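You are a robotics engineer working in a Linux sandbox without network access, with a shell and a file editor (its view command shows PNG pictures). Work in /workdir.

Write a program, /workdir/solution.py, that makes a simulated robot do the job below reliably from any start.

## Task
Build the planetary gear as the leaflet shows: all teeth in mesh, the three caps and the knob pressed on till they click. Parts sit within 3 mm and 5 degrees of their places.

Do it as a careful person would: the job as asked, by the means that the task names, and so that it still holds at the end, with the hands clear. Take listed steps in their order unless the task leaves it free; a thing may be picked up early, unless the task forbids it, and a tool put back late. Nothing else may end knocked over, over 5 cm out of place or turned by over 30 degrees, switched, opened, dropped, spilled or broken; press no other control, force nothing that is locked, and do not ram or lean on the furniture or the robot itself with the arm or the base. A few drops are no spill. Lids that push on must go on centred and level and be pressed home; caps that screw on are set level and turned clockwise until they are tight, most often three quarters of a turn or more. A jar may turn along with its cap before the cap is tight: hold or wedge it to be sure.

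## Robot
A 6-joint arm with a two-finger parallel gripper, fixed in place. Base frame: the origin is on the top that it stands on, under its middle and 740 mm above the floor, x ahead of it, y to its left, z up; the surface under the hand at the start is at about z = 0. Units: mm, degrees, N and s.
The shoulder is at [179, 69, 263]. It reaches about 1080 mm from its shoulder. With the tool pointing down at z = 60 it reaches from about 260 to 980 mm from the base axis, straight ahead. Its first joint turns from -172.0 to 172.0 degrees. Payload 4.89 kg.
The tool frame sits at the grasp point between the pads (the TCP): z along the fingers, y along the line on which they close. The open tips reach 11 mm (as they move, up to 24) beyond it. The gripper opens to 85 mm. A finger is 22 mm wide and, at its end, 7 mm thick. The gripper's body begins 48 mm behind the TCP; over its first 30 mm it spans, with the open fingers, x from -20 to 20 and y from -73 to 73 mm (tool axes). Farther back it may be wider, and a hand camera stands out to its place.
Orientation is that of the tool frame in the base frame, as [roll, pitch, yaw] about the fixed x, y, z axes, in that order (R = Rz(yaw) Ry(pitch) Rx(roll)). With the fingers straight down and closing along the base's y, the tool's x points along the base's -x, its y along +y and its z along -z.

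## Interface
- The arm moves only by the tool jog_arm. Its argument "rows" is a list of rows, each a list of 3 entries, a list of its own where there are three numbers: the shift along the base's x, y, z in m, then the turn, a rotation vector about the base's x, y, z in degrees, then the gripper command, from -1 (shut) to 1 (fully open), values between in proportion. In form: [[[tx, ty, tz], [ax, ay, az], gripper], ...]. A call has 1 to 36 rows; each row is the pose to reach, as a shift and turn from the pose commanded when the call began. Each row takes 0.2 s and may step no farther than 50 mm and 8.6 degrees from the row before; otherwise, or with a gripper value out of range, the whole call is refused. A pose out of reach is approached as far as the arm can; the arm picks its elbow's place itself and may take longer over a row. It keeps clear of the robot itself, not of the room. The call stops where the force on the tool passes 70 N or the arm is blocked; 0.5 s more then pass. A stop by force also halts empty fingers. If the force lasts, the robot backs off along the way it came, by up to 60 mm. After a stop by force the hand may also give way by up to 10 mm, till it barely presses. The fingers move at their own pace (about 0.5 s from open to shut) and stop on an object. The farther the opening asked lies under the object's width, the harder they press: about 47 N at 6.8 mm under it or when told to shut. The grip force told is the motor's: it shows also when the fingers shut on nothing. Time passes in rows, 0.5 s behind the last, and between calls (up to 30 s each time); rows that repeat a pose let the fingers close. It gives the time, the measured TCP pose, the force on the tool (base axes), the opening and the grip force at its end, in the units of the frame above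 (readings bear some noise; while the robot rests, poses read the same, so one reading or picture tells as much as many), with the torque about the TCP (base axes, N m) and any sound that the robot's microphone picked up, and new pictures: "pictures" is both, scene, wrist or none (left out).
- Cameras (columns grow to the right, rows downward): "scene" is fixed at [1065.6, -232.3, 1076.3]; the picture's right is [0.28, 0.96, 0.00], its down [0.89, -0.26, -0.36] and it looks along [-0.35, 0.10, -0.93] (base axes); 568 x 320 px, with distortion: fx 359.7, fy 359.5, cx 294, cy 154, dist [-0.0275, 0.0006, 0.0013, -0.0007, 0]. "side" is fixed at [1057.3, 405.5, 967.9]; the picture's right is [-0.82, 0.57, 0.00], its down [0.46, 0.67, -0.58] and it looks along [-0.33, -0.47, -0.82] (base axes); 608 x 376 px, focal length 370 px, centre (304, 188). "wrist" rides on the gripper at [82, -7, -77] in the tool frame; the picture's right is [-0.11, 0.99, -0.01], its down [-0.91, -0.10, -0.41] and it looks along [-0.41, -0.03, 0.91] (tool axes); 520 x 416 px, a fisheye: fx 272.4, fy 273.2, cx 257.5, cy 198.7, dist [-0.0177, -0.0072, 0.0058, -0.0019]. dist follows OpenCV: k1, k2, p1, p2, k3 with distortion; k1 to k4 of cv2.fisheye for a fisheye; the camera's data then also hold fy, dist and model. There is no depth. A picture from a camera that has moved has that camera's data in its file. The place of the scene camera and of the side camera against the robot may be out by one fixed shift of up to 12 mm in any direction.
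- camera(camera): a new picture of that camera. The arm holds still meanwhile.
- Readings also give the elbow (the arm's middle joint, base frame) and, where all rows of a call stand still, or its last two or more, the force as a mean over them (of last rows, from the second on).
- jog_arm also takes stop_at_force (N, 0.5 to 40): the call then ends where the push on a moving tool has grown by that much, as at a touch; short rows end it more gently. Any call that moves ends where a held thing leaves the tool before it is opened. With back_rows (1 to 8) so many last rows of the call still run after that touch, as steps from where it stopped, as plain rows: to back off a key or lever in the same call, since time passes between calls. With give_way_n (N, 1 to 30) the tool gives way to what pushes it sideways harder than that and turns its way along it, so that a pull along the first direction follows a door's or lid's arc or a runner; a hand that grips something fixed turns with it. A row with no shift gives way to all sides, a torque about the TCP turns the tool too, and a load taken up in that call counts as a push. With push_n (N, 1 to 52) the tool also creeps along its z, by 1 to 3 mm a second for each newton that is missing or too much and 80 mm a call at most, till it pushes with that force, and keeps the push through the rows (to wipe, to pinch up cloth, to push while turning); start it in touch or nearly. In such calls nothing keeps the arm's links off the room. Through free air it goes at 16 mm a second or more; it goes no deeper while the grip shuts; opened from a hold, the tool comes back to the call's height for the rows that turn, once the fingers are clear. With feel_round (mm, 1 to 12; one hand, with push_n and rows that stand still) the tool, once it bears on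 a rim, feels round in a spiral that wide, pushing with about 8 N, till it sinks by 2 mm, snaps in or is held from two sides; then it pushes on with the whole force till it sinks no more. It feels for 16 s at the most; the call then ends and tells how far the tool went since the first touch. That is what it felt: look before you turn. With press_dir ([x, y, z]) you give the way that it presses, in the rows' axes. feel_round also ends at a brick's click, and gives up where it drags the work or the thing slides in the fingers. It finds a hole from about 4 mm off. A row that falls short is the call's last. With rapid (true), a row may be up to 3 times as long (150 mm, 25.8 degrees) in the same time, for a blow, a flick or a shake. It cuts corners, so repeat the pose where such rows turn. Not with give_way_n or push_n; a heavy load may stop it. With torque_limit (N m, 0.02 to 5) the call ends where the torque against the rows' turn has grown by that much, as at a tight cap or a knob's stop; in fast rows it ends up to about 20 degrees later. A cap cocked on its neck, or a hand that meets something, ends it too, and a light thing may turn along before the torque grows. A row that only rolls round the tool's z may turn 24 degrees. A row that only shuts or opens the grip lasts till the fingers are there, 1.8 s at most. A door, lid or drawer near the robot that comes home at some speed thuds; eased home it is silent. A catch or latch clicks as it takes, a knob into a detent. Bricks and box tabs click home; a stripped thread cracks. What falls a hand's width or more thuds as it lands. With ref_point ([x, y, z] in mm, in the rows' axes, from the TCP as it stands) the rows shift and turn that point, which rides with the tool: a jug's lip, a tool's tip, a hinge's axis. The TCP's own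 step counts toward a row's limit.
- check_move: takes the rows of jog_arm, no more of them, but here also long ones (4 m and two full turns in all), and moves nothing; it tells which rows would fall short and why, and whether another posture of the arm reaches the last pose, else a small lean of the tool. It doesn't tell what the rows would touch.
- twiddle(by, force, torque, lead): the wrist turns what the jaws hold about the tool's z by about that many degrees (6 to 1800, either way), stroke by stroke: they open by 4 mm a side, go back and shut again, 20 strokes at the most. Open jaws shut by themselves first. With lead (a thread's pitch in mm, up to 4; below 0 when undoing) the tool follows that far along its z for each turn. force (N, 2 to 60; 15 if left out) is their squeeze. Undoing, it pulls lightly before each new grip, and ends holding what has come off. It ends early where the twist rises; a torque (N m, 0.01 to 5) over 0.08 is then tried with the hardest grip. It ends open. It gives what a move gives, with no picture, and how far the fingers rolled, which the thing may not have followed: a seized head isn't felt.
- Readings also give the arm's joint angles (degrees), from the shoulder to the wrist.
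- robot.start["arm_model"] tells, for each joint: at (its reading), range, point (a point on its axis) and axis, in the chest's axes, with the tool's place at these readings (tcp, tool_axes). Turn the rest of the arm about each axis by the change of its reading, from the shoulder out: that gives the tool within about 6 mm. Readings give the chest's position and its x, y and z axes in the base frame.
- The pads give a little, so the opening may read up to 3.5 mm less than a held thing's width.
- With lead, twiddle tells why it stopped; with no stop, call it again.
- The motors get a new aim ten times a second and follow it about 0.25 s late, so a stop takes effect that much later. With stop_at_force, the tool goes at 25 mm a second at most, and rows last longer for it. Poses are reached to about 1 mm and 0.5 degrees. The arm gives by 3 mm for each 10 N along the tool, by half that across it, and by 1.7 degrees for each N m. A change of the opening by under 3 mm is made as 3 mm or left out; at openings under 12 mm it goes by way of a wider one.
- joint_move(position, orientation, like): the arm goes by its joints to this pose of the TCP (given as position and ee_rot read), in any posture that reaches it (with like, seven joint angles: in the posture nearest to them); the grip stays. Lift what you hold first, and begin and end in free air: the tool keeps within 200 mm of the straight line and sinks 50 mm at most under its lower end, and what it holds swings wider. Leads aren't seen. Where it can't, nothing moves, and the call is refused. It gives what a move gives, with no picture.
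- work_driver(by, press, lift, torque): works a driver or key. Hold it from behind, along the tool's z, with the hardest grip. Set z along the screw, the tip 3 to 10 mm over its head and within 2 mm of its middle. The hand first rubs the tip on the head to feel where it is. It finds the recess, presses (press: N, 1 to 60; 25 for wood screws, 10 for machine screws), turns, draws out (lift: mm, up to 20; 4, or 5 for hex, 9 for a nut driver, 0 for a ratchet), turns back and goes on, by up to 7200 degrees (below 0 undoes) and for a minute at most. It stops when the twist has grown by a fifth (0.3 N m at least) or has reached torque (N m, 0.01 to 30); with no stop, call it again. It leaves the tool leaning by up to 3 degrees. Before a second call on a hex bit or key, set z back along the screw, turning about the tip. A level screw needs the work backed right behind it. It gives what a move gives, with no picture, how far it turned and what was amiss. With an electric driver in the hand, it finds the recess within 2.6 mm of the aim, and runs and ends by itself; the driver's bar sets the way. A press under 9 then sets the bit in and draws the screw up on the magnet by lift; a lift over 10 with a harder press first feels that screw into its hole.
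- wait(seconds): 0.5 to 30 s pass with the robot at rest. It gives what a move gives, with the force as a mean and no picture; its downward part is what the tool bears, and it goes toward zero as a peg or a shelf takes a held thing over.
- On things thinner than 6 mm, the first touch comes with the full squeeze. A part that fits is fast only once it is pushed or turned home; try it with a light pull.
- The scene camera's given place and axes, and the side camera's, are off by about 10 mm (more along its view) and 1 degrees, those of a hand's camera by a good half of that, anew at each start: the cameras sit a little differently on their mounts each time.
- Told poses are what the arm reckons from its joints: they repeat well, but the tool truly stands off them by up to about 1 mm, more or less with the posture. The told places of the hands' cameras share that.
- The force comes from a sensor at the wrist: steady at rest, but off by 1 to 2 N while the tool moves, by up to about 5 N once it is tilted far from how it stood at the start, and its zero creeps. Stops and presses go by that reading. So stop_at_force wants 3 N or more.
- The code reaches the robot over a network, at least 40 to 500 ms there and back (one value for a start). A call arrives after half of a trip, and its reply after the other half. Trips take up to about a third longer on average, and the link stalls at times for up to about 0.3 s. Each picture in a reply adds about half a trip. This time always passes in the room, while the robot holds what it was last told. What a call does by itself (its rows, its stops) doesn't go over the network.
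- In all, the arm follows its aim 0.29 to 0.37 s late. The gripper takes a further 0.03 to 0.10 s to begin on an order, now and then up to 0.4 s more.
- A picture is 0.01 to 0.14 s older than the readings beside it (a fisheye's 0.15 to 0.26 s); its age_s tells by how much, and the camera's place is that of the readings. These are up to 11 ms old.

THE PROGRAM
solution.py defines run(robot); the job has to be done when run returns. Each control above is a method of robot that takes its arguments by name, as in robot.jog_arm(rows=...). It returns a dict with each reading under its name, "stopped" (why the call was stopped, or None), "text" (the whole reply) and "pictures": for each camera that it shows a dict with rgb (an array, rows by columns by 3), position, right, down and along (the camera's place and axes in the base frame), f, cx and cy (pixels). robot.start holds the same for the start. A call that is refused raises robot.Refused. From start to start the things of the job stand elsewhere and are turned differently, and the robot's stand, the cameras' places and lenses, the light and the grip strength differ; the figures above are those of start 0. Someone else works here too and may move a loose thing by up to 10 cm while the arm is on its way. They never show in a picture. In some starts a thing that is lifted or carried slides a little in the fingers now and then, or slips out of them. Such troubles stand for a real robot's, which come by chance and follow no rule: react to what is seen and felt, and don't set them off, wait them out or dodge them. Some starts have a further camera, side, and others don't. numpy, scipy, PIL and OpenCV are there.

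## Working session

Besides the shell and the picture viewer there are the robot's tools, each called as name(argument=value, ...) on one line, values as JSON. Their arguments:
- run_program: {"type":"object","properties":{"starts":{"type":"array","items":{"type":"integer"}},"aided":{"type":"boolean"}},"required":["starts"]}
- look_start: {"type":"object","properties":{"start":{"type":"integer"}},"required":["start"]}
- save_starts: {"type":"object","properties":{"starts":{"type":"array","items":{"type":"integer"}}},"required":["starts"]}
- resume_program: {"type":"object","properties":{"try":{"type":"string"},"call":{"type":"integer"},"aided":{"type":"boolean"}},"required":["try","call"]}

Start 0 reads:
t: 0.0
position: [453.0, -408.4, 329.8]
ee_rot: [-179.9, 0.0, -179.9]
force: [0.0, 0.0, 0.0]
torque: [0.0, 0.0, 0.0]
finger_gap: 85.2
grip_force: 0.0
joint angles: [-59.8, 10.0, 0.0, 96.3, 106.4, 90.0, -59.8]
elbow: [103.0, -60.1, 682.0]
chest position: [0.1, 0.1, 263.0]
chest axes: [[1.0, 0.0002, 0.0], [-0.0002, 1.0, 0.0], [0.0, 0.0, 1.0]]
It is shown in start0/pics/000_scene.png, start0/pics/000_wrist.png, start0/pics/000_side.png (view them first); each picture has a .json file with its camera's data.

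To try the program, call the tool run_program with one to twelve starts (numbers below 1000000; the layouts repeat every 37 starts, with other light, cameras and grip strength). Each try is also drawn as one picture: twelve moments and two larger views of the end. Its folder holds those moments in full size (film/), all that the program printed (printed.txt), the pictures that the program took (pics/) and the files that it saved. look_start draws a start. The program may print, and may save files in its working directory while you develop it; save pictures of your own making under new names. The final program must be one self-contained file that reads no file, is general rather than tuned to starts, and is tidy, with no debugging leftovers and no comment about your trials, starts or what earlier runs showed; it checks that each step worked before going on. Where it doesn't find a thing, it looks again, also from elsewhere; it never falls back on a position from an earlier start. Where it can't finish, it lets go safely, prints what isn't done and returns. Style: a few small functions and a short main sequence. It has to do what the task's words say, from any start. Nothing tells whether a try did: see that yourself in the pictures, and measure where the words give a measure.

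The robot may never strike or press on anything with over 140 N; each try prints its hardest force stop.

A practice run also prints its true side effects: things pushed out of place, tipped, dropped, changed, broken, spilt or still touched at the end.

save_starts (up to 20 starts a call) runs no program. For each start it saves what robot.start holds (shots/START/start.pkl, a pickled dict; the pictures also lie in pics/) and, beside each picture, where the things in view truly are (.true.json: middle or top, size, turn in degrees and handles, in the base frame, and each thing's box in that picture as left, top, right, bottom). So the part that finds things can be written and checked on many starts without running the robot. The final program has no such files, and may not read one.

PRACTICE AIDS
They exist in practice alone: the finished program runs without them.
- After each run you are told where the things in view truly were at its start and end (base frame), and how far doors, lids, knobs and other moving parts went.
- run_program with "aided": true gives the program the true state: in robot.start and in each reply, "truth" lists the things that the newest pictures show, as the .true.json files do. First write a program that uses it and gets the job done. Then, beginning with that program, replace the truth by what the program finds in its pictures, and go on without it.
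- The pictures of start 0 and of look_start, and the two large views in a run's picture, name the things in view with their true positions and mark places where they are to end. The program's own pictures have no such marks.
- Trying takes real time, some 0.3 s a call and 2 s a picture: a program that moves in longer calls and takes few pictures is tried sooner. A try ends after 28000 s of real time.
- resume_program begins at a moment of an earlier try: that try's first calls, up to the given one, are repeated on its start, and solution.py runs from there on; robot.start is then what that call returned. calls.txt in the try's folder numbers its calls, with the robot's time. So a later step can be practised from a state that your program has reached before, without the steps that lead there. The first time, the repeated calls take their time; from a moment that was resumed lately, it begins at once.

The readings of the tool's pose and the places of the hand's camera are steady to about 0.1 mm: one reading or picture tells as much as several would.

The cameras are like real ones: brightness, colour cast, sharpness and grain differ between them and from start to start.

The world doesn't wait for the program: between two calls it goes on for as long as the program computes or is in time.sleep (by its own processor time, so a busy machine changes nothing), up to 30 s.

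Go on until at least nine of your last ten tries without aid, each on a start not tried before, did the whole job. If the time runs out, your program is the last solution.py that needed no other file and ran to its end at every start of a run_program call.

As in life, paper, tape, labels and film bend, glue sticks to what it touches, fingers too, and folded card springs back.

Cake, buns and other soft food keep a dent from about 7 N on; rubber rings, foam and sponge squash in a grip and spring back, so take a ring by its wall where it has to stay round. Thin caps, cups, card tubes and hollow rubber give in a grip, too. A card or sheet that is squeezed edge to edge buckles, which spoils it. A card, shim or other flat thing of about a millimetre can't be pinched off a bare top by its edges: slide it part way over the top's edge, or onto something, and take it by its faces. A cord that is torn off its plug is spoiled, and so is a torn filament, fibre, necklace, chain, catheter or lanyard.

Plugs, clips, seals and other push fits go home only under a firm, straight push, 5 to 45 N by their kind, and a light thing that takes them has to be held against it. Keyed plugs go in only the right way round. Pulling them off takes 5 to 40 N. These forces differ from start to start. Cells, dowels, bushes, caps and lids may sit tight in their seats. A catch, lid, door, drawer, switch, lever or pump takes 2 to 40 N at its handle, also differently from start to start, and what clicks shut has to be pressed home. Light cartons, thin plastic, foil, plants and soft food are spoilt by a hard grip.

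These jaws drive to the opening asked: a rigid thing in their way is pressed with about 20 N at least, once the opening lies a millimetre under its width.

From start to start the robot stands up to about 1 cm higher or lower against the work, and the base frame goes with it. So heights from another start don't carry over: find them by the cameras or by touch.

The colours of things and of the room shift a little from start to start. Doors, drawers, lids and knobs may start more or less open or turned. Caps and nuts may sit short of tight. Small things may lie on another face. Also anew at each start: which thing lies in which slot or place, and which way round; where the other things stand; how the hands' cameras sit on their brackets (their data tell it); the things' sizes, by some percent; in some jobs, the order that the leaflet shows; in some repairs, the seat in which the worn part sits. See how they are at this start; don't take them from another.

```bash
cd /workdir; ls -laR . | head -50; cat start0/pics/*.json; nproc; python3 -c "import cv2, scipy, numpy; print(cv2.__version__, scipy.__version__, numpy.__version__)"
```

```text
.:
total 16
drwxr-xr-x  4 agent agent 4096 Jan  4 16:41 .
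drwxr-xr-x 22 root  root  4096 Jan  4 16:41 ..
drwxr-xr-x  2 agent agent 4096 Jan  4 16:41 pics
drwxr-xr-x  3 agent agent 4096 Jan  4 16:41 start0

./pics:
total 8
drwxr-xr-x 2 agent agent 4096 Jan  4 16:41 .
drwxr-xr-x 4 agent agent 4096 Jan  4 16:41 ..

./start0:
total 12
drwxr-xr-x 3 agent agent 4096 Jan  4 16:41 .
drwxr-xr-x 4 agent agent 4096 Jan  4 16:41 ..
drwxr-xr-x 2 agent agent 4096 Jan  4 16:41 pics

./start0/pics:
total 844
drwxr-xr-x 2 agent agent   4096 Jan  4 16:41 .
drwxr-xr-x 3 agent agent   4096 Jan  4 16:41 ..
-rw-r--r-- 1 agent agent    276 Jan  1  1970 000_scene.json
-rw-r--r-- 1 agent agent 226138 Jan  1  1970 000_scene.png
-rw-r--r-- 1 agent agent    195 Jan  1  1970 000_side.json
-rw-r--r-- 1 agent agent 361576 Jan  1  1970 000_side.png
-rw-r--r-- 1 agent agent    274 Jan  1  1970 000_wrist.json
-rw-r--r-- 1 agent agent 249117 Jan  1  1970 000_wrist.png
{"position": [1065.6, -232.3, 1076.3], "right": [0.2792, 0.9602, 0.0], "down": [0.8948, -0.2602, -0.3628], "along": [-0.3483, 0.1013, -0.9319], "f": 359.7, "cx": 294.0, "cy": 154.0, "fy": 359.5, "dist": [-0.0275, 0.0006, 0.0013, -0.0007, 0], "model": "radial", "age_s": 0.111}{"position": [1057.3, 405.5, 967.9], "right": [-0.8235, 0.5673, 0.0], "down": [0.4636, 0.673, -0.5763], "along": [-0.3269, -0.4746, -0.8172], "f": 370.4, "cx": 304.0, "cy": 188.0, "age_s": 0.098}{"position": [371.0, -414.5, 406.1], "right": [0.1014, 0.9948, 0.009], "down": [0.9074, -0.0962, 0.4091], "along": [0.4079, -0.0333, -0.9125], "f": 272.4, "cx": 257.5, "cy": 198.7, "fy": 273.2, "dist": [-0.0177, -0.0072, 0.0058, -0.0019], "model": "fisheye", "age_s": 0.189}2
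4.12.0 1.16.1 2.3.5
```

View /workdir/start0/pics/000_scene.png

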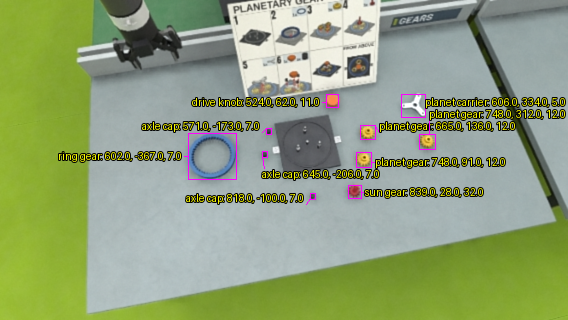

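View /workdir/start0/pics/000_wrist.png

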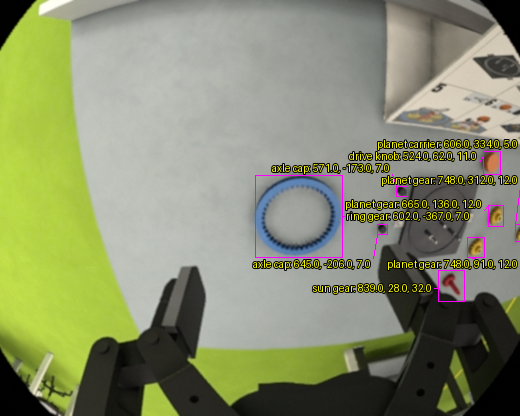

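View /workdir/start0/pics/000_side.png

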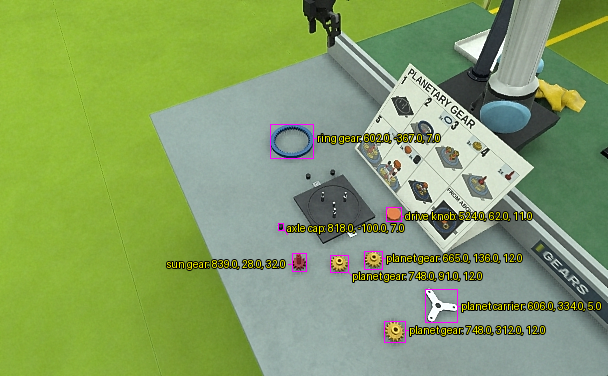

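save_starts(starts=[0,1,2,3,4,5,6,7,8,9,10,11,12,13,14,15,16,17,18,19])

```text
shots/0: start.pkl, pics/000_scene.true.json, pics/000_wrist.true.json, pics/000_side.true.json
shots/1: start.pkl, pics/000_scene.true.json, pics/000_wrist.true.json, pics/000_side.true.json
shots/2: start.pkl, pics/000_scene.true.json, pics/000_wrist.true.json, pics/000_side.true.json
shots/3: start.pkl, pics/000_scene.true.json, pics/000_wrist.true.json, pics/000_side.true.json
shots/4: start.pkl, pics/000_scene.true.json, pics/000_wrist.true.json, pics/000_side.true.json
shots/5: start.pkl, pics/000_scene.true.json, pics/000_wrist.true.json, pics/000_side.true.json
shots/6: start.pkl, pics/000_scene.true.json, pics/000_wrist.true.json, pics/000_side.true.json
shots/7: start.pkl, pics/000_scene.true.json, pics/000_wrist.true.json, pics/000_side.true.json
shots/8: start.pkl, pics/000_scene.true.json, pics/000_wrist.true.json, pics/000_side.true.json
shots/9: start.pkl, pics/000_scene.true.json, pics/000_wrist.true.json, pics/000_side.true.json
shots/10: start.pkl, pics/000_scene.true.json, pics/000_wrist.true.json, pics/000_side.true.json
shots/11: start.pkl, pics/000_scene.true.json, pics/000_wrist.true.json, pics/000_side.true.json
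shots/12: start.pkl, pics/000_scene.true.json, pics/000_wrist.true.json, pics/000_side.true.json
shots/13: start.pkl, pics/000_scene.true.json, pics/000_wrist.true.json, pics/000_side.true.json
shots/14: start.pkl, pics/000_scene.true.json, pics/000_wrist.true.json, pics/000_side.true.json
shots/15: start.pkl, pics/000_scene.true.json, pics/000_wrist.true.json, pics/000_side.true.json
shots/16: start.pkl, pics/000_scene.true.json, pics/000_wrist.true.json, pics/000_side.true.json
shots/17: start.pkl, pics/000_scene.true.json, pics/000_wrist.true.json, pics/000_side.true.json
shots/18: start.pkl, pics/000_scene.true.json, pics/000_wrist.true.json, pics/000_side.true.json
shots/19: start.pkl, pics/000_scene.true.json, pics/000_wrist.true.json, pics/000_side.true.json
```

```bash
cd /workdir; ls -R shots/0; cat shots/0/pics/000_scene.true.json; echo; cat shots/1/pics/000_scene.true.json; echo; python3 -c "
import pickle
d=pickle.load(open('shots/0/start.pkl','rb'))
for k,v in d.items():
    if k=='pictures':
        for c,p in v.items(): print(c,{a:(b if a!='rgb' else b.shape) for a,b in p.items()})
    else: print(k,repr(v))
"
```

```text
shots/0:
pics
start.pkl

shots/0/pics:
000_scene.json
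000_scene.png
000_scene.true.json
000_side.json
000_side.png
000_side.true.json
000_wrist.json
000_wrist.png
000_wrist.true.json
{"time_s": 0.0, "things": [{"name": "ring gear", "centre": [602.0, -367.0, 7.0], "size": [149.0, 149.0, 13.0], "yaw": 136.0, "tilt": 0, "foot_top_z": [0.0, 13.0], "box": [188, 133, 236, 179]}, {"name": "planet gear", "centre": [665.0, 136.0, 12.0], "size": [48.0, 48.0, 25.0], "yaw": -172.0, "tilt": 0, "foot_top_z": [0.0, 25.0], "box": [360, 125, 375, 139]}, {"name": "planet gear", "centre": [748.0, 91.0, 12.0], "size": [48.0, 48.0, 25.0], "yaw": -109.0, "tilt": 0, "foot_top_z": [0.0, 25.0], "box": [356, 152, 371, 167]}, {"name": "planet gear", "centre": [748.0, 312.0, 12.0], "size": [48.0, 48.0, 25.0], "yaw": 110.0, "tilt": 0, "foot_top_z": [0.0, 25.0], "box": [419, 134, 435, 149]}, {"name": "sun gear", "centre": [839.0, 28.0, 32.0], "size": [40.0, 40.0, 65.0], "yaw": 37.0, "tilt": 0, "foot_top_z": [0.0, 65.0], "box": [348, 185, 361, 198]}, {"name": "planet carrier", "centre": [606.0, 334.0, 5.0], "size": [84.0, 75.0, 10.0], "yaw": 49.0, "tilt": 0, "foot_top_z": [0.0, 9.0], "box": [401, 94, 425, 117]}, {"name": "axle cap", "centre": [818.0, -100.0, 7.0], "size": [15.0, 15.0, 15.0], "yaw": -146.0, "tilt": 0, "foot_top_z": [0.0, 15.0], "box": [310, 193, 315, 199]}, {"name": "axle cap", "centre": [571.0, -173.0, 7.0], "size": [15.0, 15.0, 15.0], "yaw": -103.0, "tilt": 0, "foot_top_z": [0.0, 15.0], "box": [266, 128, 271, 134]}, {"name": "axle cap", "centre": [645.0, -206.0, 7.0], "size": [15.0, 15.0, 15.0], "yaw": 154.0, "tilt": 0, "foot_top_z": [0.0, 15.0], "box": [262, 151, 267, 157]}, {"name": "drive knob", "centre": [524.0, 62.0, 11.0], "size": [44.0, 44.0, 23.0], "yaw": -47.0, "tilt": 0, "foot_top_z": [0.0, 23.0], "box": [326, 94, 338, 107]}]}
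{"time_s": 0.0, "things": [{"name": "ring gear", "centre": [683.0, -172.0, 0.0], "size": [153.0, 153.0, 14.0], "yaw": 49.0, "tilt": 0, "foot_top_z": [-7.0, 7.0], "box": [164, 200, 205, 241]}, {"name": "planet gear", "centre": [805.0, 622.0, 6.0], "size": [49.0, 49.0, 26.0], "yaw": -87.0, "tilt": 0, "foot_top_z": [-7.0, 18.0], "box": [358, 125, 370, 137]}, {"name": "planet gear", "centre": [783.0, 319.0, 6.0], "size": [49.0, 49.0, 26.0], "yaw": 43.0, "tilt": 0, "foot_top_z": [-7.0, 18.0], "box": [297, 162, 310, 174]}, {"name": "planet gear", "centre": [626.0, 331.0, 6.0], "size": [49.0, 49.0, 26.0], "yaw": 61.0, "tilt": 0, "foot_top_z": [-7.0, 18.0], "box": [276, 130, 288, 142]}, {"name": "sun gear", "centre": [686.0, 33.0, 26.0], "size": [41.0, 41.0, 67.0], "yaw": -141.0, "tilt": 0, "foot_top_z": [-7.0, 60.0], "box": [225, 185, 235, 195]}, {"name": "planet carrier", "centre": [674.0, 509.0, -2.0], "size": [86.0, 77.0, 10.0], "yaw": 21.0, "tilt": 0, "foot_top_z": [-7.0, 3.0], "box": [310, 115, 329, 135]}, {"name": "axle cap", "centre": [899.0, 239.0, 1.0], "size": [16.0, 16.0, 16.0], "yaw": -138.0, "tilt": 0, "foot_top_z": [-7.0, 9.0]}, {"name": "axle cap", "centre": [761.0, 51.0, 1.0], "size": [16.0, 16.0, 16.0], "yaw": -52.0, "tilt": 0, "foot_top_z": [-7.0, 9.0]}, {"name": "axle cap", "centre": [872.0, 54.0, 1.0], "size": [16.0, 16.0, 16.0], "yaw": -90.0, "tilt": 0, "foot_top_z": [-7.0, 9.0]}, {"name": "drive knob", "centre": [910.0, 557.0, 5.0], "size": [45.0, 45.0, 24.0], "yaw": -106.0, "tilt": 0, "foot_top_z": [-7.0, 16.0], "box": [363, 153, 375, 164]}, {"name": "gear leaflet", "centre": [461.0, 272.0, 124.0], "size": [414.0, 190.0, 262.0], "yaw": 83.0, "tilt": 0, "foot_top_z": [-7.0, 255.0], "box": [180, 44, 301, 156]}]}
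stopped None
text 't: 0.0\nposition: [453.0, -408.4, 329.8]\nee_rot: [-179.9, 0.0, -179.9]\nforce: [0.0, 0.0, 0.0]\ntorque: [0.0, 0.0, 0.0]\nfinger_gap: 85.2\ngrip_force: 0.0\njoint angles: [-59.8, 10.0, 0.0, 96.3, 106.4, 90.0, -59.8]\nelbow: [103.0, -60.1, 682.0]\nchest position: [0.1, 0.1, 263.0]\nchest axes: [[1.0, 0.0002, 0.0], [-0.0002, 1.0, 0.0], [0.0, 0.0, 1.0]]'
t 0.0
position [453.0, -408.4, 329.8]
ee_rot [-179.9, 0.0, -179.9]
force [0.0, 0.0, 0.0]
torque [0.0, 0.0, 0.0]
finger_gap 85.2
grip_force 0.0
joint angles [-59.8, 10.0, 0.0, 96.3, 106.4, 90.0, -59.8]
elbow [103.0, -60.1, 682.0]
chest position [0.1, 0.1, 263.0]
chest axes [[1.0, 0.0002, 0.0], [-0.0002, 1.0, 0.0], [0.0, 0.0, 1.0]]
scene {'position': array([1065.6, -232.3, 1076.3]), 'right': array([0.2792, 0.9602, 0.    ]), 'down': array([ 0.8948, -0.2602, -0.3628]), 'along': array([-0.3483,  0.1013, -0.9319]), 'f': 359.7, 'cx': 294.0, 'cy': 154.0, 'fy': 359.5, 'dist': array([-0.0275,  0.0006,  0.0013, -0.0007,  0.    ]), 'model': 'radial', 'age_s': 0.111, 'rgb': (320, 568, 3)}
wrist {'position': array([ 371. , -414.5,  406.1]), 'right': array([0.1014, 0.9948, 0.009 ]), 'down': array([ 0.9074, -0.0962,  0.4091]), 'along': array([ 0.4079, -0.0333, -0.9125]), 'f': 272.4, 'cx': 257.5, 'cy': 198.7, 'fy': 273.2, 'dist': array([-0.0177, -0.0072,  0.0058, -0.0019]), 'model': 'fisheye', 'age_s': 0.189, 'rgb': (416, 520, 3)}
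side {'position': array([1057.3,  405.5,  967.9]), 'right': array([-0.8235,  0.5673,  0.    ]), 'down': array([ 0.4636,  0.673 , -0.5763]), 'along': array([-0.3269, -0.4746, -0.8172]), 'f': 370.4, 'cx': 304.0, 'cy': 188.0, 'age_s': 0.098, 'rgb': (376, 608, 3)}
arm_model {'at': [-59.78, 10.02, 0.0, 96.25, 106.36, 90.0, -59.84], 'range': [[-170.0, 170.0], [-95.0, 112.0], [0.0, 0.0], [2.0, 164.0], [-66.0, 273.0], [-170.0, 170.0], [-175.0, 175.0]], 'point': [[60.0, 0.0, 0.0], [179.2, 69.5, 0.0], [179.2, 69.5, 0.0], [103.3, -60.4, 418.6], [292.6, -385.5, 308.7], [402.4, -321.6, 308.7], [452.8, -408.2, 208.9]], 'axis': [[0.0, 0.0, 1.0], [0.8641, 0.5033, 0.0], [0.0, 0.0, 0.0], [0.8641, 0.5033, 0.0], [-0.8641, -0.5033, 0.0], [-0.5033, 0.8641, -0.0016], [0.0007, -0.0014, -1.0]], 'slides': [False, False, False, False, False, False, False], 'tcp': [452.9, -408.4, 66.8], 'tool_axes': [[-1.0, -0.0011, -0.0007], [-0.0011, 1.0, -0.0014], [0.0007, -0.0014, -1.0]]}
```

```bash
cd /workdir; mkdir -p v; python3 -c "
import cv2,numpy as np
ims=[cv2.imread(f'shots/{i}/pics/000_scene.png') for i in range(20)]
print([i.shape for i in ims])
rows=[np.hstack(ims[r*3:r*3+3]) for r in range(4)]
cv2.imwrite('v/m.png',np.vstack(rows))
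"
```

```text
[(320, 568, 3), (320, 568, 3), (320, 568, 3), (320, 568, 3), (320, 568, 3), (320, 568, 3), (320, 568, 3), (320, 568, 3), (320, 568, 3), (320, 568, 3), (320, 568, 3), (320, 568, 3), (320, 568, 3), (320, 568, 3), (320, 568, 3), (320, 568, 3), (320, 568, 3), (320, 568, 3), (320, 568, 3), (320, 568, 3)]
```

View /workdir/v/m.png

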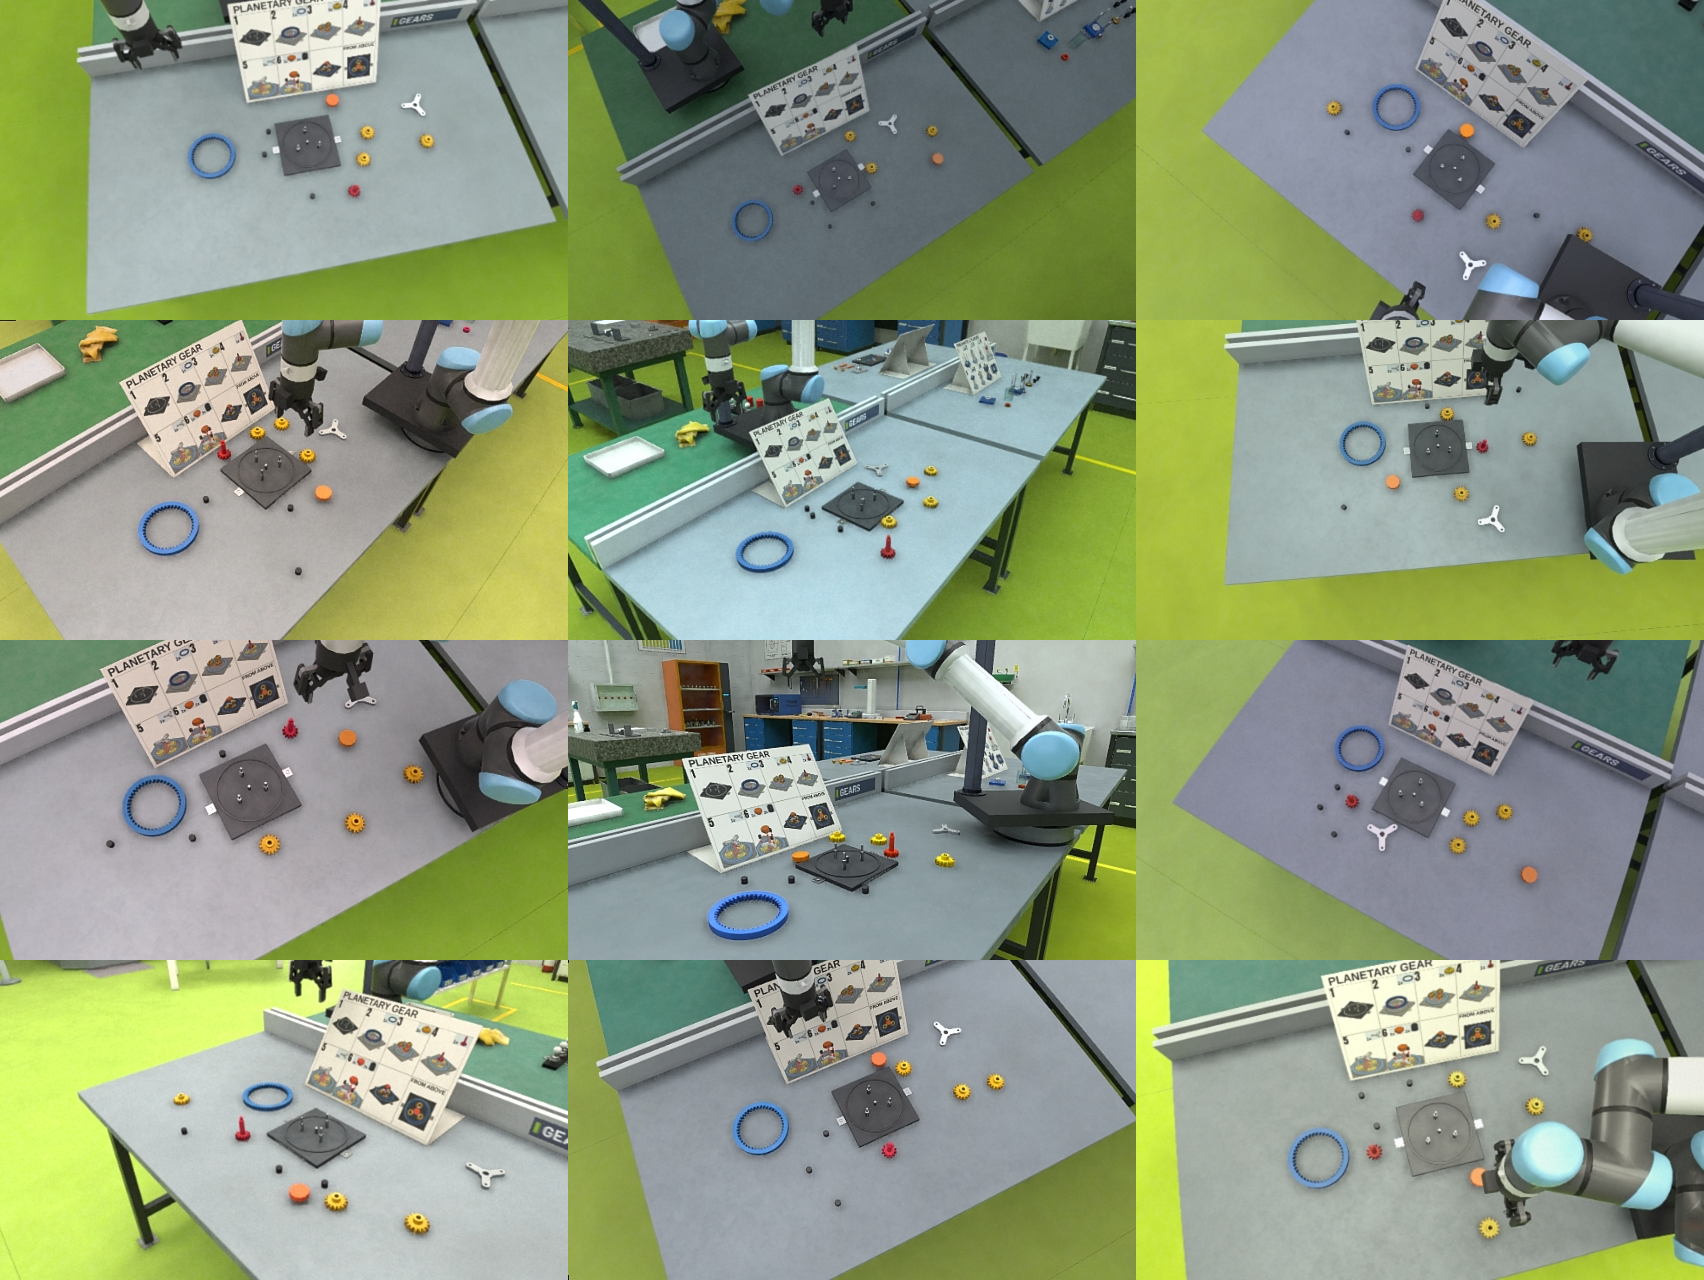

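save_starts(starts=[20,21,22,23,24,25,26,27,28,29,30,31,32,33,34,35,36,37,38,39])

```text
shots/20: start.pkl, pics/000_scene.true.json, pics/000_wrist.true.json, pics/000_side.true.json
shots/21: start.pkl, pics/000_scene.true.json, pics/000_wrist.true.json, pics/000_side.true.json
shots/22: start.pkl, pics/000_scene.true.json, pics/000_wrist.true.json, pics/000_side.true.json
shots/23: start.pkl, pics/000_scene.true.json, pics/000_wrist.true.json, pics/000_side.true.json
shots/24: start.pkl, pics/000_scene.true.json, pics/000_wrist.true.json, pics/000_side.true.json
shots/25: start.pkl, pics/000_scene.true.json, pics/000_wrist.true.json, pics/000_side.true.json
shots/26: start.pkl, pics/000_scene.true.json, pics/000_wrist.true.json, pics/000_side.true.json
shots/27: start.pkl, pics/000_scene.true.json, pics/000_wrist.true.json, pics/000_side.true.json
shots/28: start.pkl, pics/000_scene.true.json, pics/000_wrist.true.json, pics/000_side.true.json
shots/29: start.pkl, pics/000_scene.true.json, pics/000_wrist.true.json, pics/000_side.true.json
shots/30: start.pkl, pics/000_scene.true.json, pics/000_wrist.true.json, pics/000_side.true.json
shots/31: start.pkl, pics/000_scene.true.json, pics/000_wrist.true.json, pics/000_side.true.json
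shots/32: start.pkl, pics/000_scene.true.json, pics/000_wrist.true.json, pics/000_side.true.json
shots/33: start.pkl, pics/000_scene.true.json, pics/000_wrist.true.json, pics/000_side.true.json
shots/34: start.pkl, pics/000_scene.true.json, pics/000_wrist.true.json, pics/000_side.true.json
shots/35: start.pkl, pics/000_scene.true.json, pics/000_wrist.true.json, pics/000_side.true.json
shots/36: start.pkl, pics/000_scene.true.json, pics/000_wrist.true.json, pics/000_side.true.json
shots/37: start.pkl, pics/000_scene.true.json, pics/000_wrist.true.json, pics/000_side.true.json
shots/38: start.pkl, pics/000_scene.true.json, pics/000_wrist.true.json, pics/000_side.true.json
shots/39: start.pkl, pics/000_scene.true.json, pics/000_wrist.true.json, pics/000_side.true.json
```

```bash
cd /workdir; cat > tab.py <<'E'
import pickle,json,glob,numpy as np
for i in range(40):
    d=pickle.load(open(f'shots/{i}/start.pkl','rb'))
    th={}
    for f in glob.glob(f'shots/{i}/pics/*.true.json'):
        for t in json.load(open(f))['things']:
            th[(t['name'],tuple(t.get('centre',t.get('top',[0]))))]=t
    print(i,d['position'],d['ee_rot'],d['joint angles'],list(d['pictures']))
    s=''
    for (n,c),t in sorted(th.items()):
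        s+=f" {n.split()[0][:4]}{n.split()[-1][:2]}({c[0]:.0f},{c[1]:.0f})r{np.hypot(c[0],c[1]):.0f}"+(f"T{t['tilt']}" if t.get('tilt') else '')
        if 'leaf' in n: s+=str(t['size'])+str(t['yaw'])
        if 'ring' in n: s+=str(t['size'])+str(t['foot_top_z'])
    print('    ',s)
E
python3 tab.py
```

```text
0 [453.0, -408.4, 329.8] [-179.9, 0.0, -179.9] [-59.8, 10.0, 0.0, 96.3, 106.4, 90.0, -59.8] ['scene', 'wrist', 'side']
      axleca(571,-173)r597 axleca(645,-206)r677 axleca(818,-100)r824 drivkn(524,62)r528 planca(606,334)r692 plange(665,136)r679 plange(748,91)r754 plange(748,312)r810 ringge(602,-367)r705[149.0, 149.0, 13.0][0.0, 13.0] sunge(839,28)r839
1 [356.2, 435.6, 302.2] [180.0, 0.0, -179.9] [41.0, 5.9, 0.0, 105.3, 111.2, 90.0, 40.9] ['scene', 'wrist', 'side']
      axleca(761,51)r763 axleca(872,54)r874 axleca(899,239)r930 drivkn(910,557)r1067 gearle(461,272)r535[414.0, 190.0, 262.0]83.0 planca(674,509)r845 plange(626,331)r708 plange(783,319)r845 plange(805,622)r1017 ringge(683,-172)r704[153.0, 153.0, 14.0][-7.0, 7.0] sunge(686,33)r687
2 [460.7, 145.0, 320.8] [-180.0, 0.0, 180.0] [1.5, -9.4, 0.0, 117.1, 107.8, 90.0, 1.5] ['scene', 'wrist', 'side']
      axleca(233,-228)r326 axleca(665,-204)r696 axleca(855,-155)r869 drivkn(540,-345)r641 planca(341,-6)r341 plange(82,-249)r262 plange(336,-147)r367 plange(931,-199)r952 ringge(766,-301)r823[147.0, 147.0, 13.0][-6.0, 7.0] sunge(538,-48)r540
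3 [551.0, -190.1, 286.7] [180.0, 0.0, -180.0] [-35.9, 6.7, 0.0, 106.8, 113.5, 90.0, -35.9] ['scene', 'wrist', 'side']
      axleca(594,-144)r611 axleca(729,0)r729 axleca(742,-344)r818 drivkn(494,-103)r505 gearle(530,-570)r778[442.0, 203.0, 279.0]178.0 planca(259,-232)r348 plange(359,-389)r529 plange(408,-234)r470 plange(447,-419)r613 ringge(876,-349)r943[166.0, 166.0, 15.0][-3.0, 12.0] sunge(585,-433)r728
4 [274.3, -388.1, 305.4] [-180.0, 0.0, -180.0] [-78.7, -6.0, 0.0, 116.6, 110.6, 90.0, -78.7] ['scene', 'wrist', 'side']
      axleca(525,-310)r610 axleca(567,-327)r655 axleca(684,-324)r757 drivkn(717,39)r718 gearle(370,-155)r401[388.0, 178.0, 245.0]90.0 planca(539,47)r541 plange(723,159)r740 plange(783,-203)r809 plange(830,-24)r830 ringge(580,-540)r792[164.0, 164.0, 15.0][0.0, 15.0] sunge(864,-323)r922
5 [464.9, -290.7, 296.5] [180.0, 0.0, 180.0] [-51.3, 2.4, 0.0, 110.0, 112.3, 90.0, -51.3] ['scene', 'wrist', 'side']
      axleca(296,-452)r540 axleca(618,-389)r730 axleca(885,-33)r886 drivkn(728,-115)r737 gearle(607,-513)r795[427.0, 196.0, 270.0]-175.0 planca(420,8)r420 plange(273,-268)r383 plange(508,-78)r514 plange(549,-359)r656 ringge(836,-252)r873[155.0, 155.0, 14.0][-10.0, 4.0] sunge(433,-238)r494
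6 [218.8, 395.7, 349.2] [-180.0, 0.0, -179.8] [49.8, -10.4, 0.0, 113.7, 103.3, 90.0, 49.7] ['scene', 'wrist', 'side']
      axleca(149,763)r777 axleca(213,963)r986 axleca(341,611)r700 drivkn(250,279)r375 gearle(494,599)r776[417.0, 191.0, 264.0]-83.0 planca(374,182)r416 plange(26,366)r367 plange(59,589)r592 plange(89,157)r180 ringge(271,826)r869[166.0, 166.0, 15.0][-6.0, 9.0] sunge(335,413)r532
7 [-317.7, -707.8, 439.7] [180.0, 0.0, -180.0] [-127.7, 50.7, 0.0, 16.9, 67.5, 90.0, -127.7] ['scene', 'wrist', 'side']
      axleca(289,-829)r878 axleca(290,-723)r779 axleca(344,-561)r658 drivkn(183,-707)r730T4 planca(-23,-276)r277 plange(30,-608)r609 plange(57,-489)r492 plange(210,-345)r404 ringge(427,-794)r902[149.0, 149.0, 13.0][-7.0, 6.0] sunge(149,-470)r493
8 [352.6, 488.5, 327.2] [180.0, -0.1, -180.0] [45.5, 10.6, 0.0, 95.9, 106.4, 89.9, 45.4] ['scene', 'wrist', 'side']
      axleca(825,-10)r825 axleca(907,-26)r907 axleca(963,56)r965 drivkn(822,640)r1042 gearle(469,235)r525[394.0, 181.0, 249.0]87.0 planca(908,194)r928 plange(668,504)r837 plange(733,417)r843 plange(831,413)r928 ringge(672,-12)r672[163.0, 163.0, 15.0][-9.0, 6.0] sunge(847,56)r849
9 [502.1, -5.7, 272.3] [-180.0, 0.0, 180.0] [-18.4, -4.1, 0.0, 120.2, 116.1, 90.0, -18.4] ['scene', 'wrist', 'side']
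      axleca(882,371)r957 axleca(915,260)r951 axleca(975,-39)r976 drivkn(949,354)r1013 gearle(470,256)r535[450.0, 206.0, 284.0]85.0 planca(602,618)r863 plange(848,583)r1029 plange(883,-185)r902 plange(910,425)r1004 ringge(691,-7)r691[154.0, 154.0, 14.0][-4.0, 9.0] sunge(882,93)r887
10 [506.3, -151.4, 268.4] [180.0, 0.0, 180.0] [-35.3, 0.3, 0.0, 116.6, 116.9, 90.0, -35.3] ['scene', 'wrist', 'side']
      axleca(678,-218)r712 axleca(748,-312)r810 axleca(869,-289)r916 drivkn(553,41)r555 gearle(398,-22)r399[422.0, 194.0, 267.0]84.0 planca(583,277)r645 plange(615,94)r622 plange(775,200)r800 plange(802,309)r859 ringge(563,-372)r675[162.0, 162.0, 15.0][-7.0, 8.0] sunge(817,-90)r822
11 [474.3, -12.0, 273.3] [-179.9, 0.1, -179.9] [-20.5, -8.4, 0.0, 123.8, 115.5, 90.0, -20.6] ['scene', 'wrist', 'side']
      axleca(612,-358)r709 axleca(714,-250)r757 axleca(746,-342)r821 drivkn(475,-77)r481 planca(266,-375)r460 plange(291,-243)r379 plange(473,49)r476 plange(483,-350)r596 ringge(874,-188)r894[157.0, 157.0, 14.0][-8.0, 6.0] sunge(728,-182)r750
12 [392.9, -395.6, 287.1] [-180.0, 0.0, -179.9] [-65.0, 5.4, 0.0, 108.2, 113.6, 90.0, -65.0] ['scene', 'wrist', 'side']
      axleca(526,-135)r543 axleca(697,-128)r709 axleca(730,-117)r739 drivkn(708,435)r831 planca(626,270)r682 plange(570,417)r706 plange(842,24)r842 plange(860,164)r875 ringge(675,-332)r752[152.0, 152.0, 14.0][-4.0, 9.0] sunge(878,-156)r892
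13 [512.2, 151.1, 302.5] [-180.0, 0.0, -180.0] [2.1, -1.0, 0.0, 112.4, 111.4, 90.0, 2.1] ['scene', 'wrist', 'side']
      axleca(776,358)r855 axleca(813,-75)r816 axleca(829,174)r847 drivkn(645,414)r766 gearle(440,304)r535[391.0, 179.0, 247.0]80.0 planca(667,585)r887 plange(769,426)r879 plange(863,624)r1065 plange(885,438)r987 ringge(625,-78)r630[148.0, 148.0, 13.0][-8.0, 5.0] sunge(781,126)r791
14 [465.0, 303.0, 313.0] [180.0, -0.1, -180.0] [21.4, 2.5, 0.0, 107.2, 109.7, 89.9, 21.4] ['scene', 'wrist', 'side']
      axleca(665,175)r688 axleca(700,172)r721 axleca(790,203)r816 drivkn(854,503)r991 gearle(392,308)r499[411.0, 189.0, 260.0]94.0 planca(654,504)r826 plange(544,214)r585 plange(577,659)r876 plange(821,392)r910 ringge(610,3)r610[163.0, 163.0, 15.0][-9.0, 5.0] sunge(741,79)r745
15 [411.5, 171.2, 319.6] [180.0, 0.0, -180.0] [5.9, -14.8, 0.0, 121.4, 106.6, 90.0, 5.9] ['scene', 'wrist', 'side']
      axleca(704,129)r716 axleca(877,327)r936 axleca(938,104)r944 drivkn(931,525)r1069 gearle(445,171)r477[401.0, 184.0, 254.0]88.0 planca(599,611)r856 plange(579,457)r738 plange(780,568)r965 plange(830,688)r1078 ringge(698,-48)r700[161.0, 161.0, 14.0][-4.0, 10.0] sunge(863,174)r880
16 [517.5, 167.8, 294.1] [-180.0, 0.0, -179.9] [4.2, 0.9, 0.0, 111.8, 112.8, 90.0, 4.2] ['scene', 'wrist', 'side']
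      axleca(657,481)r814 axleca(846,235)r878 axleca(917,190)r936 drivkn(601,241)r648 gearle(425,234)r485[389.0, 178.0, 245.0]87.0 planca(763,435)r878 plange(628,367)r727 plange(752,586)r953 plange(861,98)r867 ringge(712,-55)r714[145.0, 145.0, 13.0][-4.0, 9.0] sunge(975,-109)r981
17 [468.0, 327.3, 342.4] [180.0, -0.1, -179.9] [23.8, 3.7, 0.0, 101.4, 105.0, 90.0, 23.8] ['scene', 'wrist', 'side']
      axleca(43,761)r762 axleca(50,532)r534 axleca(277,966)r1005 drivkn(323,316)r452 gearle(503,580)r768[393.0, 180.0, 248.0]-82.0 planca(-11,399)r399 plange(213,388)r443 plange(291,436)r524 plange(307,226)r381 ringge(254,796)r836[152.0, 152.0, 14.0][-4.0, 10.0] sunge(96,605)r613
18 [538.6, -14.7, 259.0] [-180.0, 0.0, -180.0] [-18.0, 2.0, 0.0, 116.4, 118.4, 90.0, -18.0] ['scene', 'wrist', 'side']
      axleca(571,417)r707 axleca(646,187)r673 axleca(833,27)r833 drivkn(616,154)r635 gearle(374,199)r424[431.0, 198.0, 272.0]92.0 planca(436,624)r761 plange(629,752)r980 plange(730,449)r857 plange(901,568)r1065 ringge(668,-95)r675[152.0, 152.0, 14.0][-2.0, 12.0] sunge(779,146)r793
19 [543.4, 149.4, 260.5] [-180.0, 0.0, 180.0] [1.8, 5.6, 0.0, 112.3, 117.9, 90.0, 1.8] ['scene', 'wrist', 'side']
      axleca(681,554)r878 axleca(782,303)r839 axleca(790,115)r798 drivkn(792,43)r793 gearle(383,221)r442[400.0, 183.0, 253.0]91.0 planca(546,453)r709 plange(539,74)r544 plange(556,323)r643 plange(806,376)r889 ringge(585,-66)r589[158.0, 158.0, 14.0][-10.0, 4.0] sunge(944,-59)r946
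20 [457.5, -13.3, 282.6] [180.0, 0.0, -180.0] [-21.6, -11.7, 0.0, 124.9, 113.3, 90.0, -21.6] ['scene', 'wrist', 'side']
      axleca(599,728)r943 axleca(631,120)r642 axleca(718,157)r735 drivkn(907,236)r937 gearle(425,302)r521[399.0, 183.0, 252.0]85.0 planca(516,600)r791 plange(620,494)r793 plange(667,625)r914 plange(817,423)r920 ringge(552,-34)r553[157.0, 157.0, 14.0][-3.0, 11.0] sunge(787,-89)r792
21 [464.9, 98.9, 273.3] [180.0, 0.0, -180.0] [-5.0, -8.0, 0.0, 123.5, 115.4, 90.0, -5.0] ['scene', 'wrist', 'side']
      axleca(680,700)r976 axleca(783,-35)r784 axleca(836,214)r863 drivkn(759,126)r769 gearle(412,311)r516[391.0, 180.0, 247.0]88.0 planca(659,537)r850 plange(640,421)r766 plange(808,425)r913 plange(856,341)r921 ringge(644,45)r646[158.0, 158.0, 14.0][-9.0, 5.0] sunge(544,349)r646
22 [189.7, -519.0, 334.8] [-180.0, 0.0, -180.0] [-90.5, 5.6, 0.0, 100.6, 106.2, 90.0, -90.5] ['scene', 'wrist', 'side']
      axleca(277,-854)r898 axleca(422,-799)r904 axleca(647,-619)r895 drivkn(567,-672)r879 gearle(263,-365)r450[455.0, 208.0, 287.0]43.0 planca(590,-431)r731 plange(611,-523)r804 plange(703,-408)r813 plange(818,-388)r905 ringge(176,-712)r733[156.0, 156.0, 14.0][-1.0, 13.0] sunge(124,-884)r893
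23 [434.1, -268.9, 300.6] [-180.0, 0.1, 179.9] [-52.6, -3.2, 0.0, 114.9, 111.7, 90.0, -52.5] ['scene', 'wrist', 'side']
      axleca(236,-142)r275 axleca(680,-193)r707 axleca(911,-219)r937 drivkn(452,-142)r474 gearle(510,-557)r755[435.0, 200.0, 275.0]-179.0 planca(105,-404)r417 plange(401,-399)r566 plange(584,-131)r599 plange(828,-265)r869 ringge(837,-399)r927[148.0, 148.0, 13.0][-4.0, 9.0] sunge(678,-135)r691
24 [416.9, 145.8, 263.3] [180.0, -0.1, 180.0] [1.9, -12.2, 0.0, 128.4, 116.1, 90.0, 1.8] ['scene', 'wrist', 'side']
      axleca(635,-369)r734 axleca(741,-59)r743 axleca(795,-137)r807 drivkn(277,-121)r302 planca(138,-307)r337 plange(260,-296)r394 plange(271,-388)r473 plange(331,-9)r331 ringge(824,-369)r903[151.0, 151.0, 14.0][-6.0, 8.0] sunge(700,-212)r731
25 [387.6, 229.1, 252.8] [180.0, 0.0, -180.0] [15.4, -9.2, 0.0, 127.8, 118.6, 90.0, 15.4] ['scene', 'wrist', 'side']
      axleca(704,752)r1030 axleca(811,317)r871 axleca(875,-21)r875 drivkn(551,209)r589 gearle(385,401)r556[392.0, 180.0, 247.0]91.0 planca(609,504)r791 plange(633,591)r866 plange(763,540)r935 plange(847,58)r849 ringge(589,1)r589[157.0, 157.0, 14.0][-10.0, 4.0] sunge(768,449)r890
26 [441.0, -157.1, 289.7] [180.0, 0.0, -179.9] [-41.4, -9.8, 0.0, 122.4, 112.6, 90.0, -41.5] ['scene', 'wrist', 'side']
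      axleca(610,-178)r635 axleca(645,-442)r782 axleca(792,-121)r801 drivkn(392,-236)r458 planca(226,-393)r453 plange(292,-107)r311 plange(366,-328)r491 plange(514,-458)r688 ringge(800,-336)r868[161.0, 161.0, 14.0][-9.0, 5.0] sunge(569,-146)r587
27 [507.4, -116.3, 312.3] [-179.9, 0.0, -180.0] [-31.4, -3.6, 0.0, 113.4, 109.8, 90.1, -31.4] ['scene', 'wrist', 'side']
      axleca(539,-282)r608 axleca(819,-22)r819 axleca(937,-128)r946 drivkn(372,-149)r401 gearle(583,-420)r719[449.0, 206.0, 283.0]175.0 planca(320,120)r342 plange(427,48)r430 plange(440,-260)r511 plange(643,-266)r696 ringge(797,-209)r824[167.0, 167.0, 15.0][0.0, 15.0] sunge(910,-67)r912
28 [536.1, 288.3, 251.5] [180.0, 0.1, -180.0] [17.3, 12.8, 0.0, 105.3, 118.1, 90.1, 17.3] ['scene', 'wrist', 'side']
      axleca(563,152)r583 axleca(837,-120)r846 axleca(941,138)r951 drivkn(596,304)r669 gearle(448,292)r535[426.0, 195.0, 269.0]85.0 planca(619,467)r775 plange(604,675)r906 plange(772,453)r895 plange(845,482)r973 ringge(618,55)r620[148.0, 148.0, 13.0][-8.0, 6.0] sunge(732,-33)r733
29 [449.2, 102.1, 278.5] [180.0, 0.0, 180.0] [-4.8, -10.7, 0.0, 124.8, 114.1, 90.0, -4.8] ['scene', 'wrist', 'side']
      axleca(864,2)r864 axleca(922,98)r927 axleca(926,142)r937 drivkn(616,240)r661 gearle(481,63)r485[397.0, 182.0, 251.0]89.0 planca(745,561)r933 plange(662,412)r780 plange(786,330)r852 plange(875,287)r921 ringge(760,-116)r769[149.0, 149.0, 13.0][-2.0, 11.0] sunge(842,-242)r876
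30 [511.7, 103.8, 272.8] [-179.9, 0.0, 179.9] [-3.8, -1.1, 0.0, 117.3, 116.2, 90.0, -3.8] ['scene', 'wrist', 'side']
      axleca(624,-83)r629 axleca(687,-194)r714 axleca(847,-110)r854 drivkn(399,-195)r444 planca(190,-318)r370 plange(352,-366)r508 plange(417,-113)r432 plange(548,-57)r551 ringge(825,-235)r858[164.0, 164.0, 15.0][-6.0, 9.0] sunge(702,-289)r759
31 [374.0, -474.5, 350.4] [-180.0, 0.1, -180.0] [-70.2, 9.6, 0.0, 93.5, 103.2, 89.9, -70.2] ['scene', 'wrist', 'side']
      axleca(396,-231)r458 axleca(519,-567)r769 axleca(545,-150)r565 drivkn(386,-383)r544 planca(674,-468)r821 plange(348,-313)r468 plange(678,-335)r756 plange(829,-540)r989 ringge(328,-87)r339[155.0, 155.0, 14.0][-6.0, 8.0] sunge(583,-179)r610
32 [432.3, 25.2, 331.1] [-180.0, 0.0, 180.0] [-17.2, -18.1, 0.0, 122.0, 103.9, 90.0, -17.2] ['scene', 'wrist', 'side']
      axleca(619,50)r621 axleca(662,18)r662 axleca(711,57)r713 drivkn(840,265)r881 gearle(401,206)r451[439.0, 201.0, 277.0]93.0 planca(746,568)r938 plange(543,396)r672 plange(595,563)r819 plange(735,372)r824 ringge(675,-133)r688[165.0, 165.0, 15.0][-9.0, 6.0] sunge(836,47)r837
33 [362.4, -266.6, 357.2] [-180.0, 0.0, -179.9] [-60.8, -14.2, 0.0, 115.3, 101.1, 90.0, -60.8] ['scene', 'wrist', 'side']
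      axleca(272,-314)r415 axleca(296,-378)r480 axleca(358,-380)r522 drivkn(308,-782)r840 gearle(595,-522)r792[436.0, 200.0, 275.0]-88.0 planca(398,-904)r988 plange(189,-663)r689 plange(448,-765)r887 plange(455,-616)r766 ringge(457,-206)r501[165.0, 165.0, 15.0][-5.0, 10.0] sunge(120,-625)r636
34 [482.0, -399.4, 307.9] [-179.9, -0.1, 179.9] [-56.7, 12.9, 0.0, 96.1, 109.0, 90.1, -56.6] ['scene', 'wrist', 'side']
      axleca(770,-118)r779 axleca(807,-427)r913 axleca(962,-410)r1046 drivkn(773,129)r784 gearle(372,-194)r420[435.0, 200.0, 275.0]88.0 planca(693,192)r719 plange(597,-60)r600 plange(642,1)r642 plange(915,-20)r915 ringge(618,-437)r757[155.0, 155.0, 14.0][-3.0, 11.0] sunge(526,-242)r579
35 [420.4, 186.2, 306.8] [-180.0, 0.0, -180.0] [8.0, -11.8, 0.0, 121.2, 109.4, 90.0, 8.0] ['scene', 'wrist', 'side']
      axleca(871,-182)r890 axleca(936,421)r1026 axleca(988,36)r989 drivkn(656,-221)r692 gearle(477,54)r480[409.0, 187.0, 258.0]85.0 planca(997,287)r1037 plange(677,390)r781 plange(802,297)r855 plange(903,129)r912 ringge(753,-76)r757[146.0, 146.0, 13.0][-6.0, 7.0] sunge(943,35)r944
36 [490.7, 83.8, 289.6] [180.0, 0.0, -180.0] [-6.8, -5.7, 0.0, 118.9, 113.1, 90.0, -6.7] ['scene', 'wrist', 'side']
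      axleca(350,-198)r402 axleca(391,-108)r406 axleca(637,-27)r638 drivkn(751,-164)r769 gearle(675,125)r686[414.0, 190.0, 261.0]-41.0 planca(918,-415)r1007 plange(521,-315)r609 plange(594,-367)r698 plange(665,-485)r823 ringge(380,60)r385[166.0, 166.0, 15.0][-8.0, 7.0] sunge(283,-257)r382
37 [482.9, -38.7, 345.4] [-179.9, 0.0, -179.9] [-23.6, -10.6, 0.0, 114.3, 103.8, 90.0, -23.7] ['scene', 'wrist', 'side']
      axleca(571,-173)r597 axleca(645,-206)r677 axleca(818,-100)r824 drivkn(524,62)r528 gearle(365,20)r366[452.0, 207.0, 285.0]84.0 planca(606,334)r692 plange(665,136)r679 plange(748,91)r754 plange(748,312)r810 ringge(602,-367)r705[149.0, 149.0, 13.0][0.0, 13.0] sunge(839,28)r839
38 [532.1, -320.9, 329.4] [180.0, 0.0, 180.0] [-47.8, 10.6, 0.0, 95.6, 106.2, 90.0, -47.8] ['scene', 'wrist', 'side']
      axleca(761,51)r763 axleca(872,54)r874 axleca(899,239)r930 drivkn(910,557)r1067 planca(674,509)r845 plange(626,331)r708 plange(783,319)r845 plange(805,622)r1017 ringge(683,-172)r704[153.0, 153.0, 14.0][-7.0, 7.0] sunge(686,32)r687
39 [341.4, -432.0, 253.3] [179.9, -0.1, 180.0] [-72.0, 7.4, 0.0, 111.4, 118.7, 90.0, -72.0] ['scene', 'wrist', 'side']
      axleca(233,-228)r326 axleca(665,-204)r696 axleca(855,-155)r869 drivkn(540,-345)r641 gearle(561,-509)r757[419.0, 192.0, 264.0]173.0 planca(341,-6)r341 plange(82,-249)r262 plange(336,-147)r367 plange(931,-199)r952 ringge(766,-301)r823[147.0, 147.0, 13.0][-6.0, 7.0] sunge(538,-48)r540
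```

```bash
cd /workdir; python3 -c "
import cv2,numpy as np
ims=[cv2.imread(f'shots/{i}/pics/000_side.png') for i in [6,2,7,31,33,36]]
rows=[np.hstack(ims[r*3:r*3+3]) for r in range(2)]
cv2.imwrite('v/m.png',np.vstack(rows))
"
```

```text
(no output)
```

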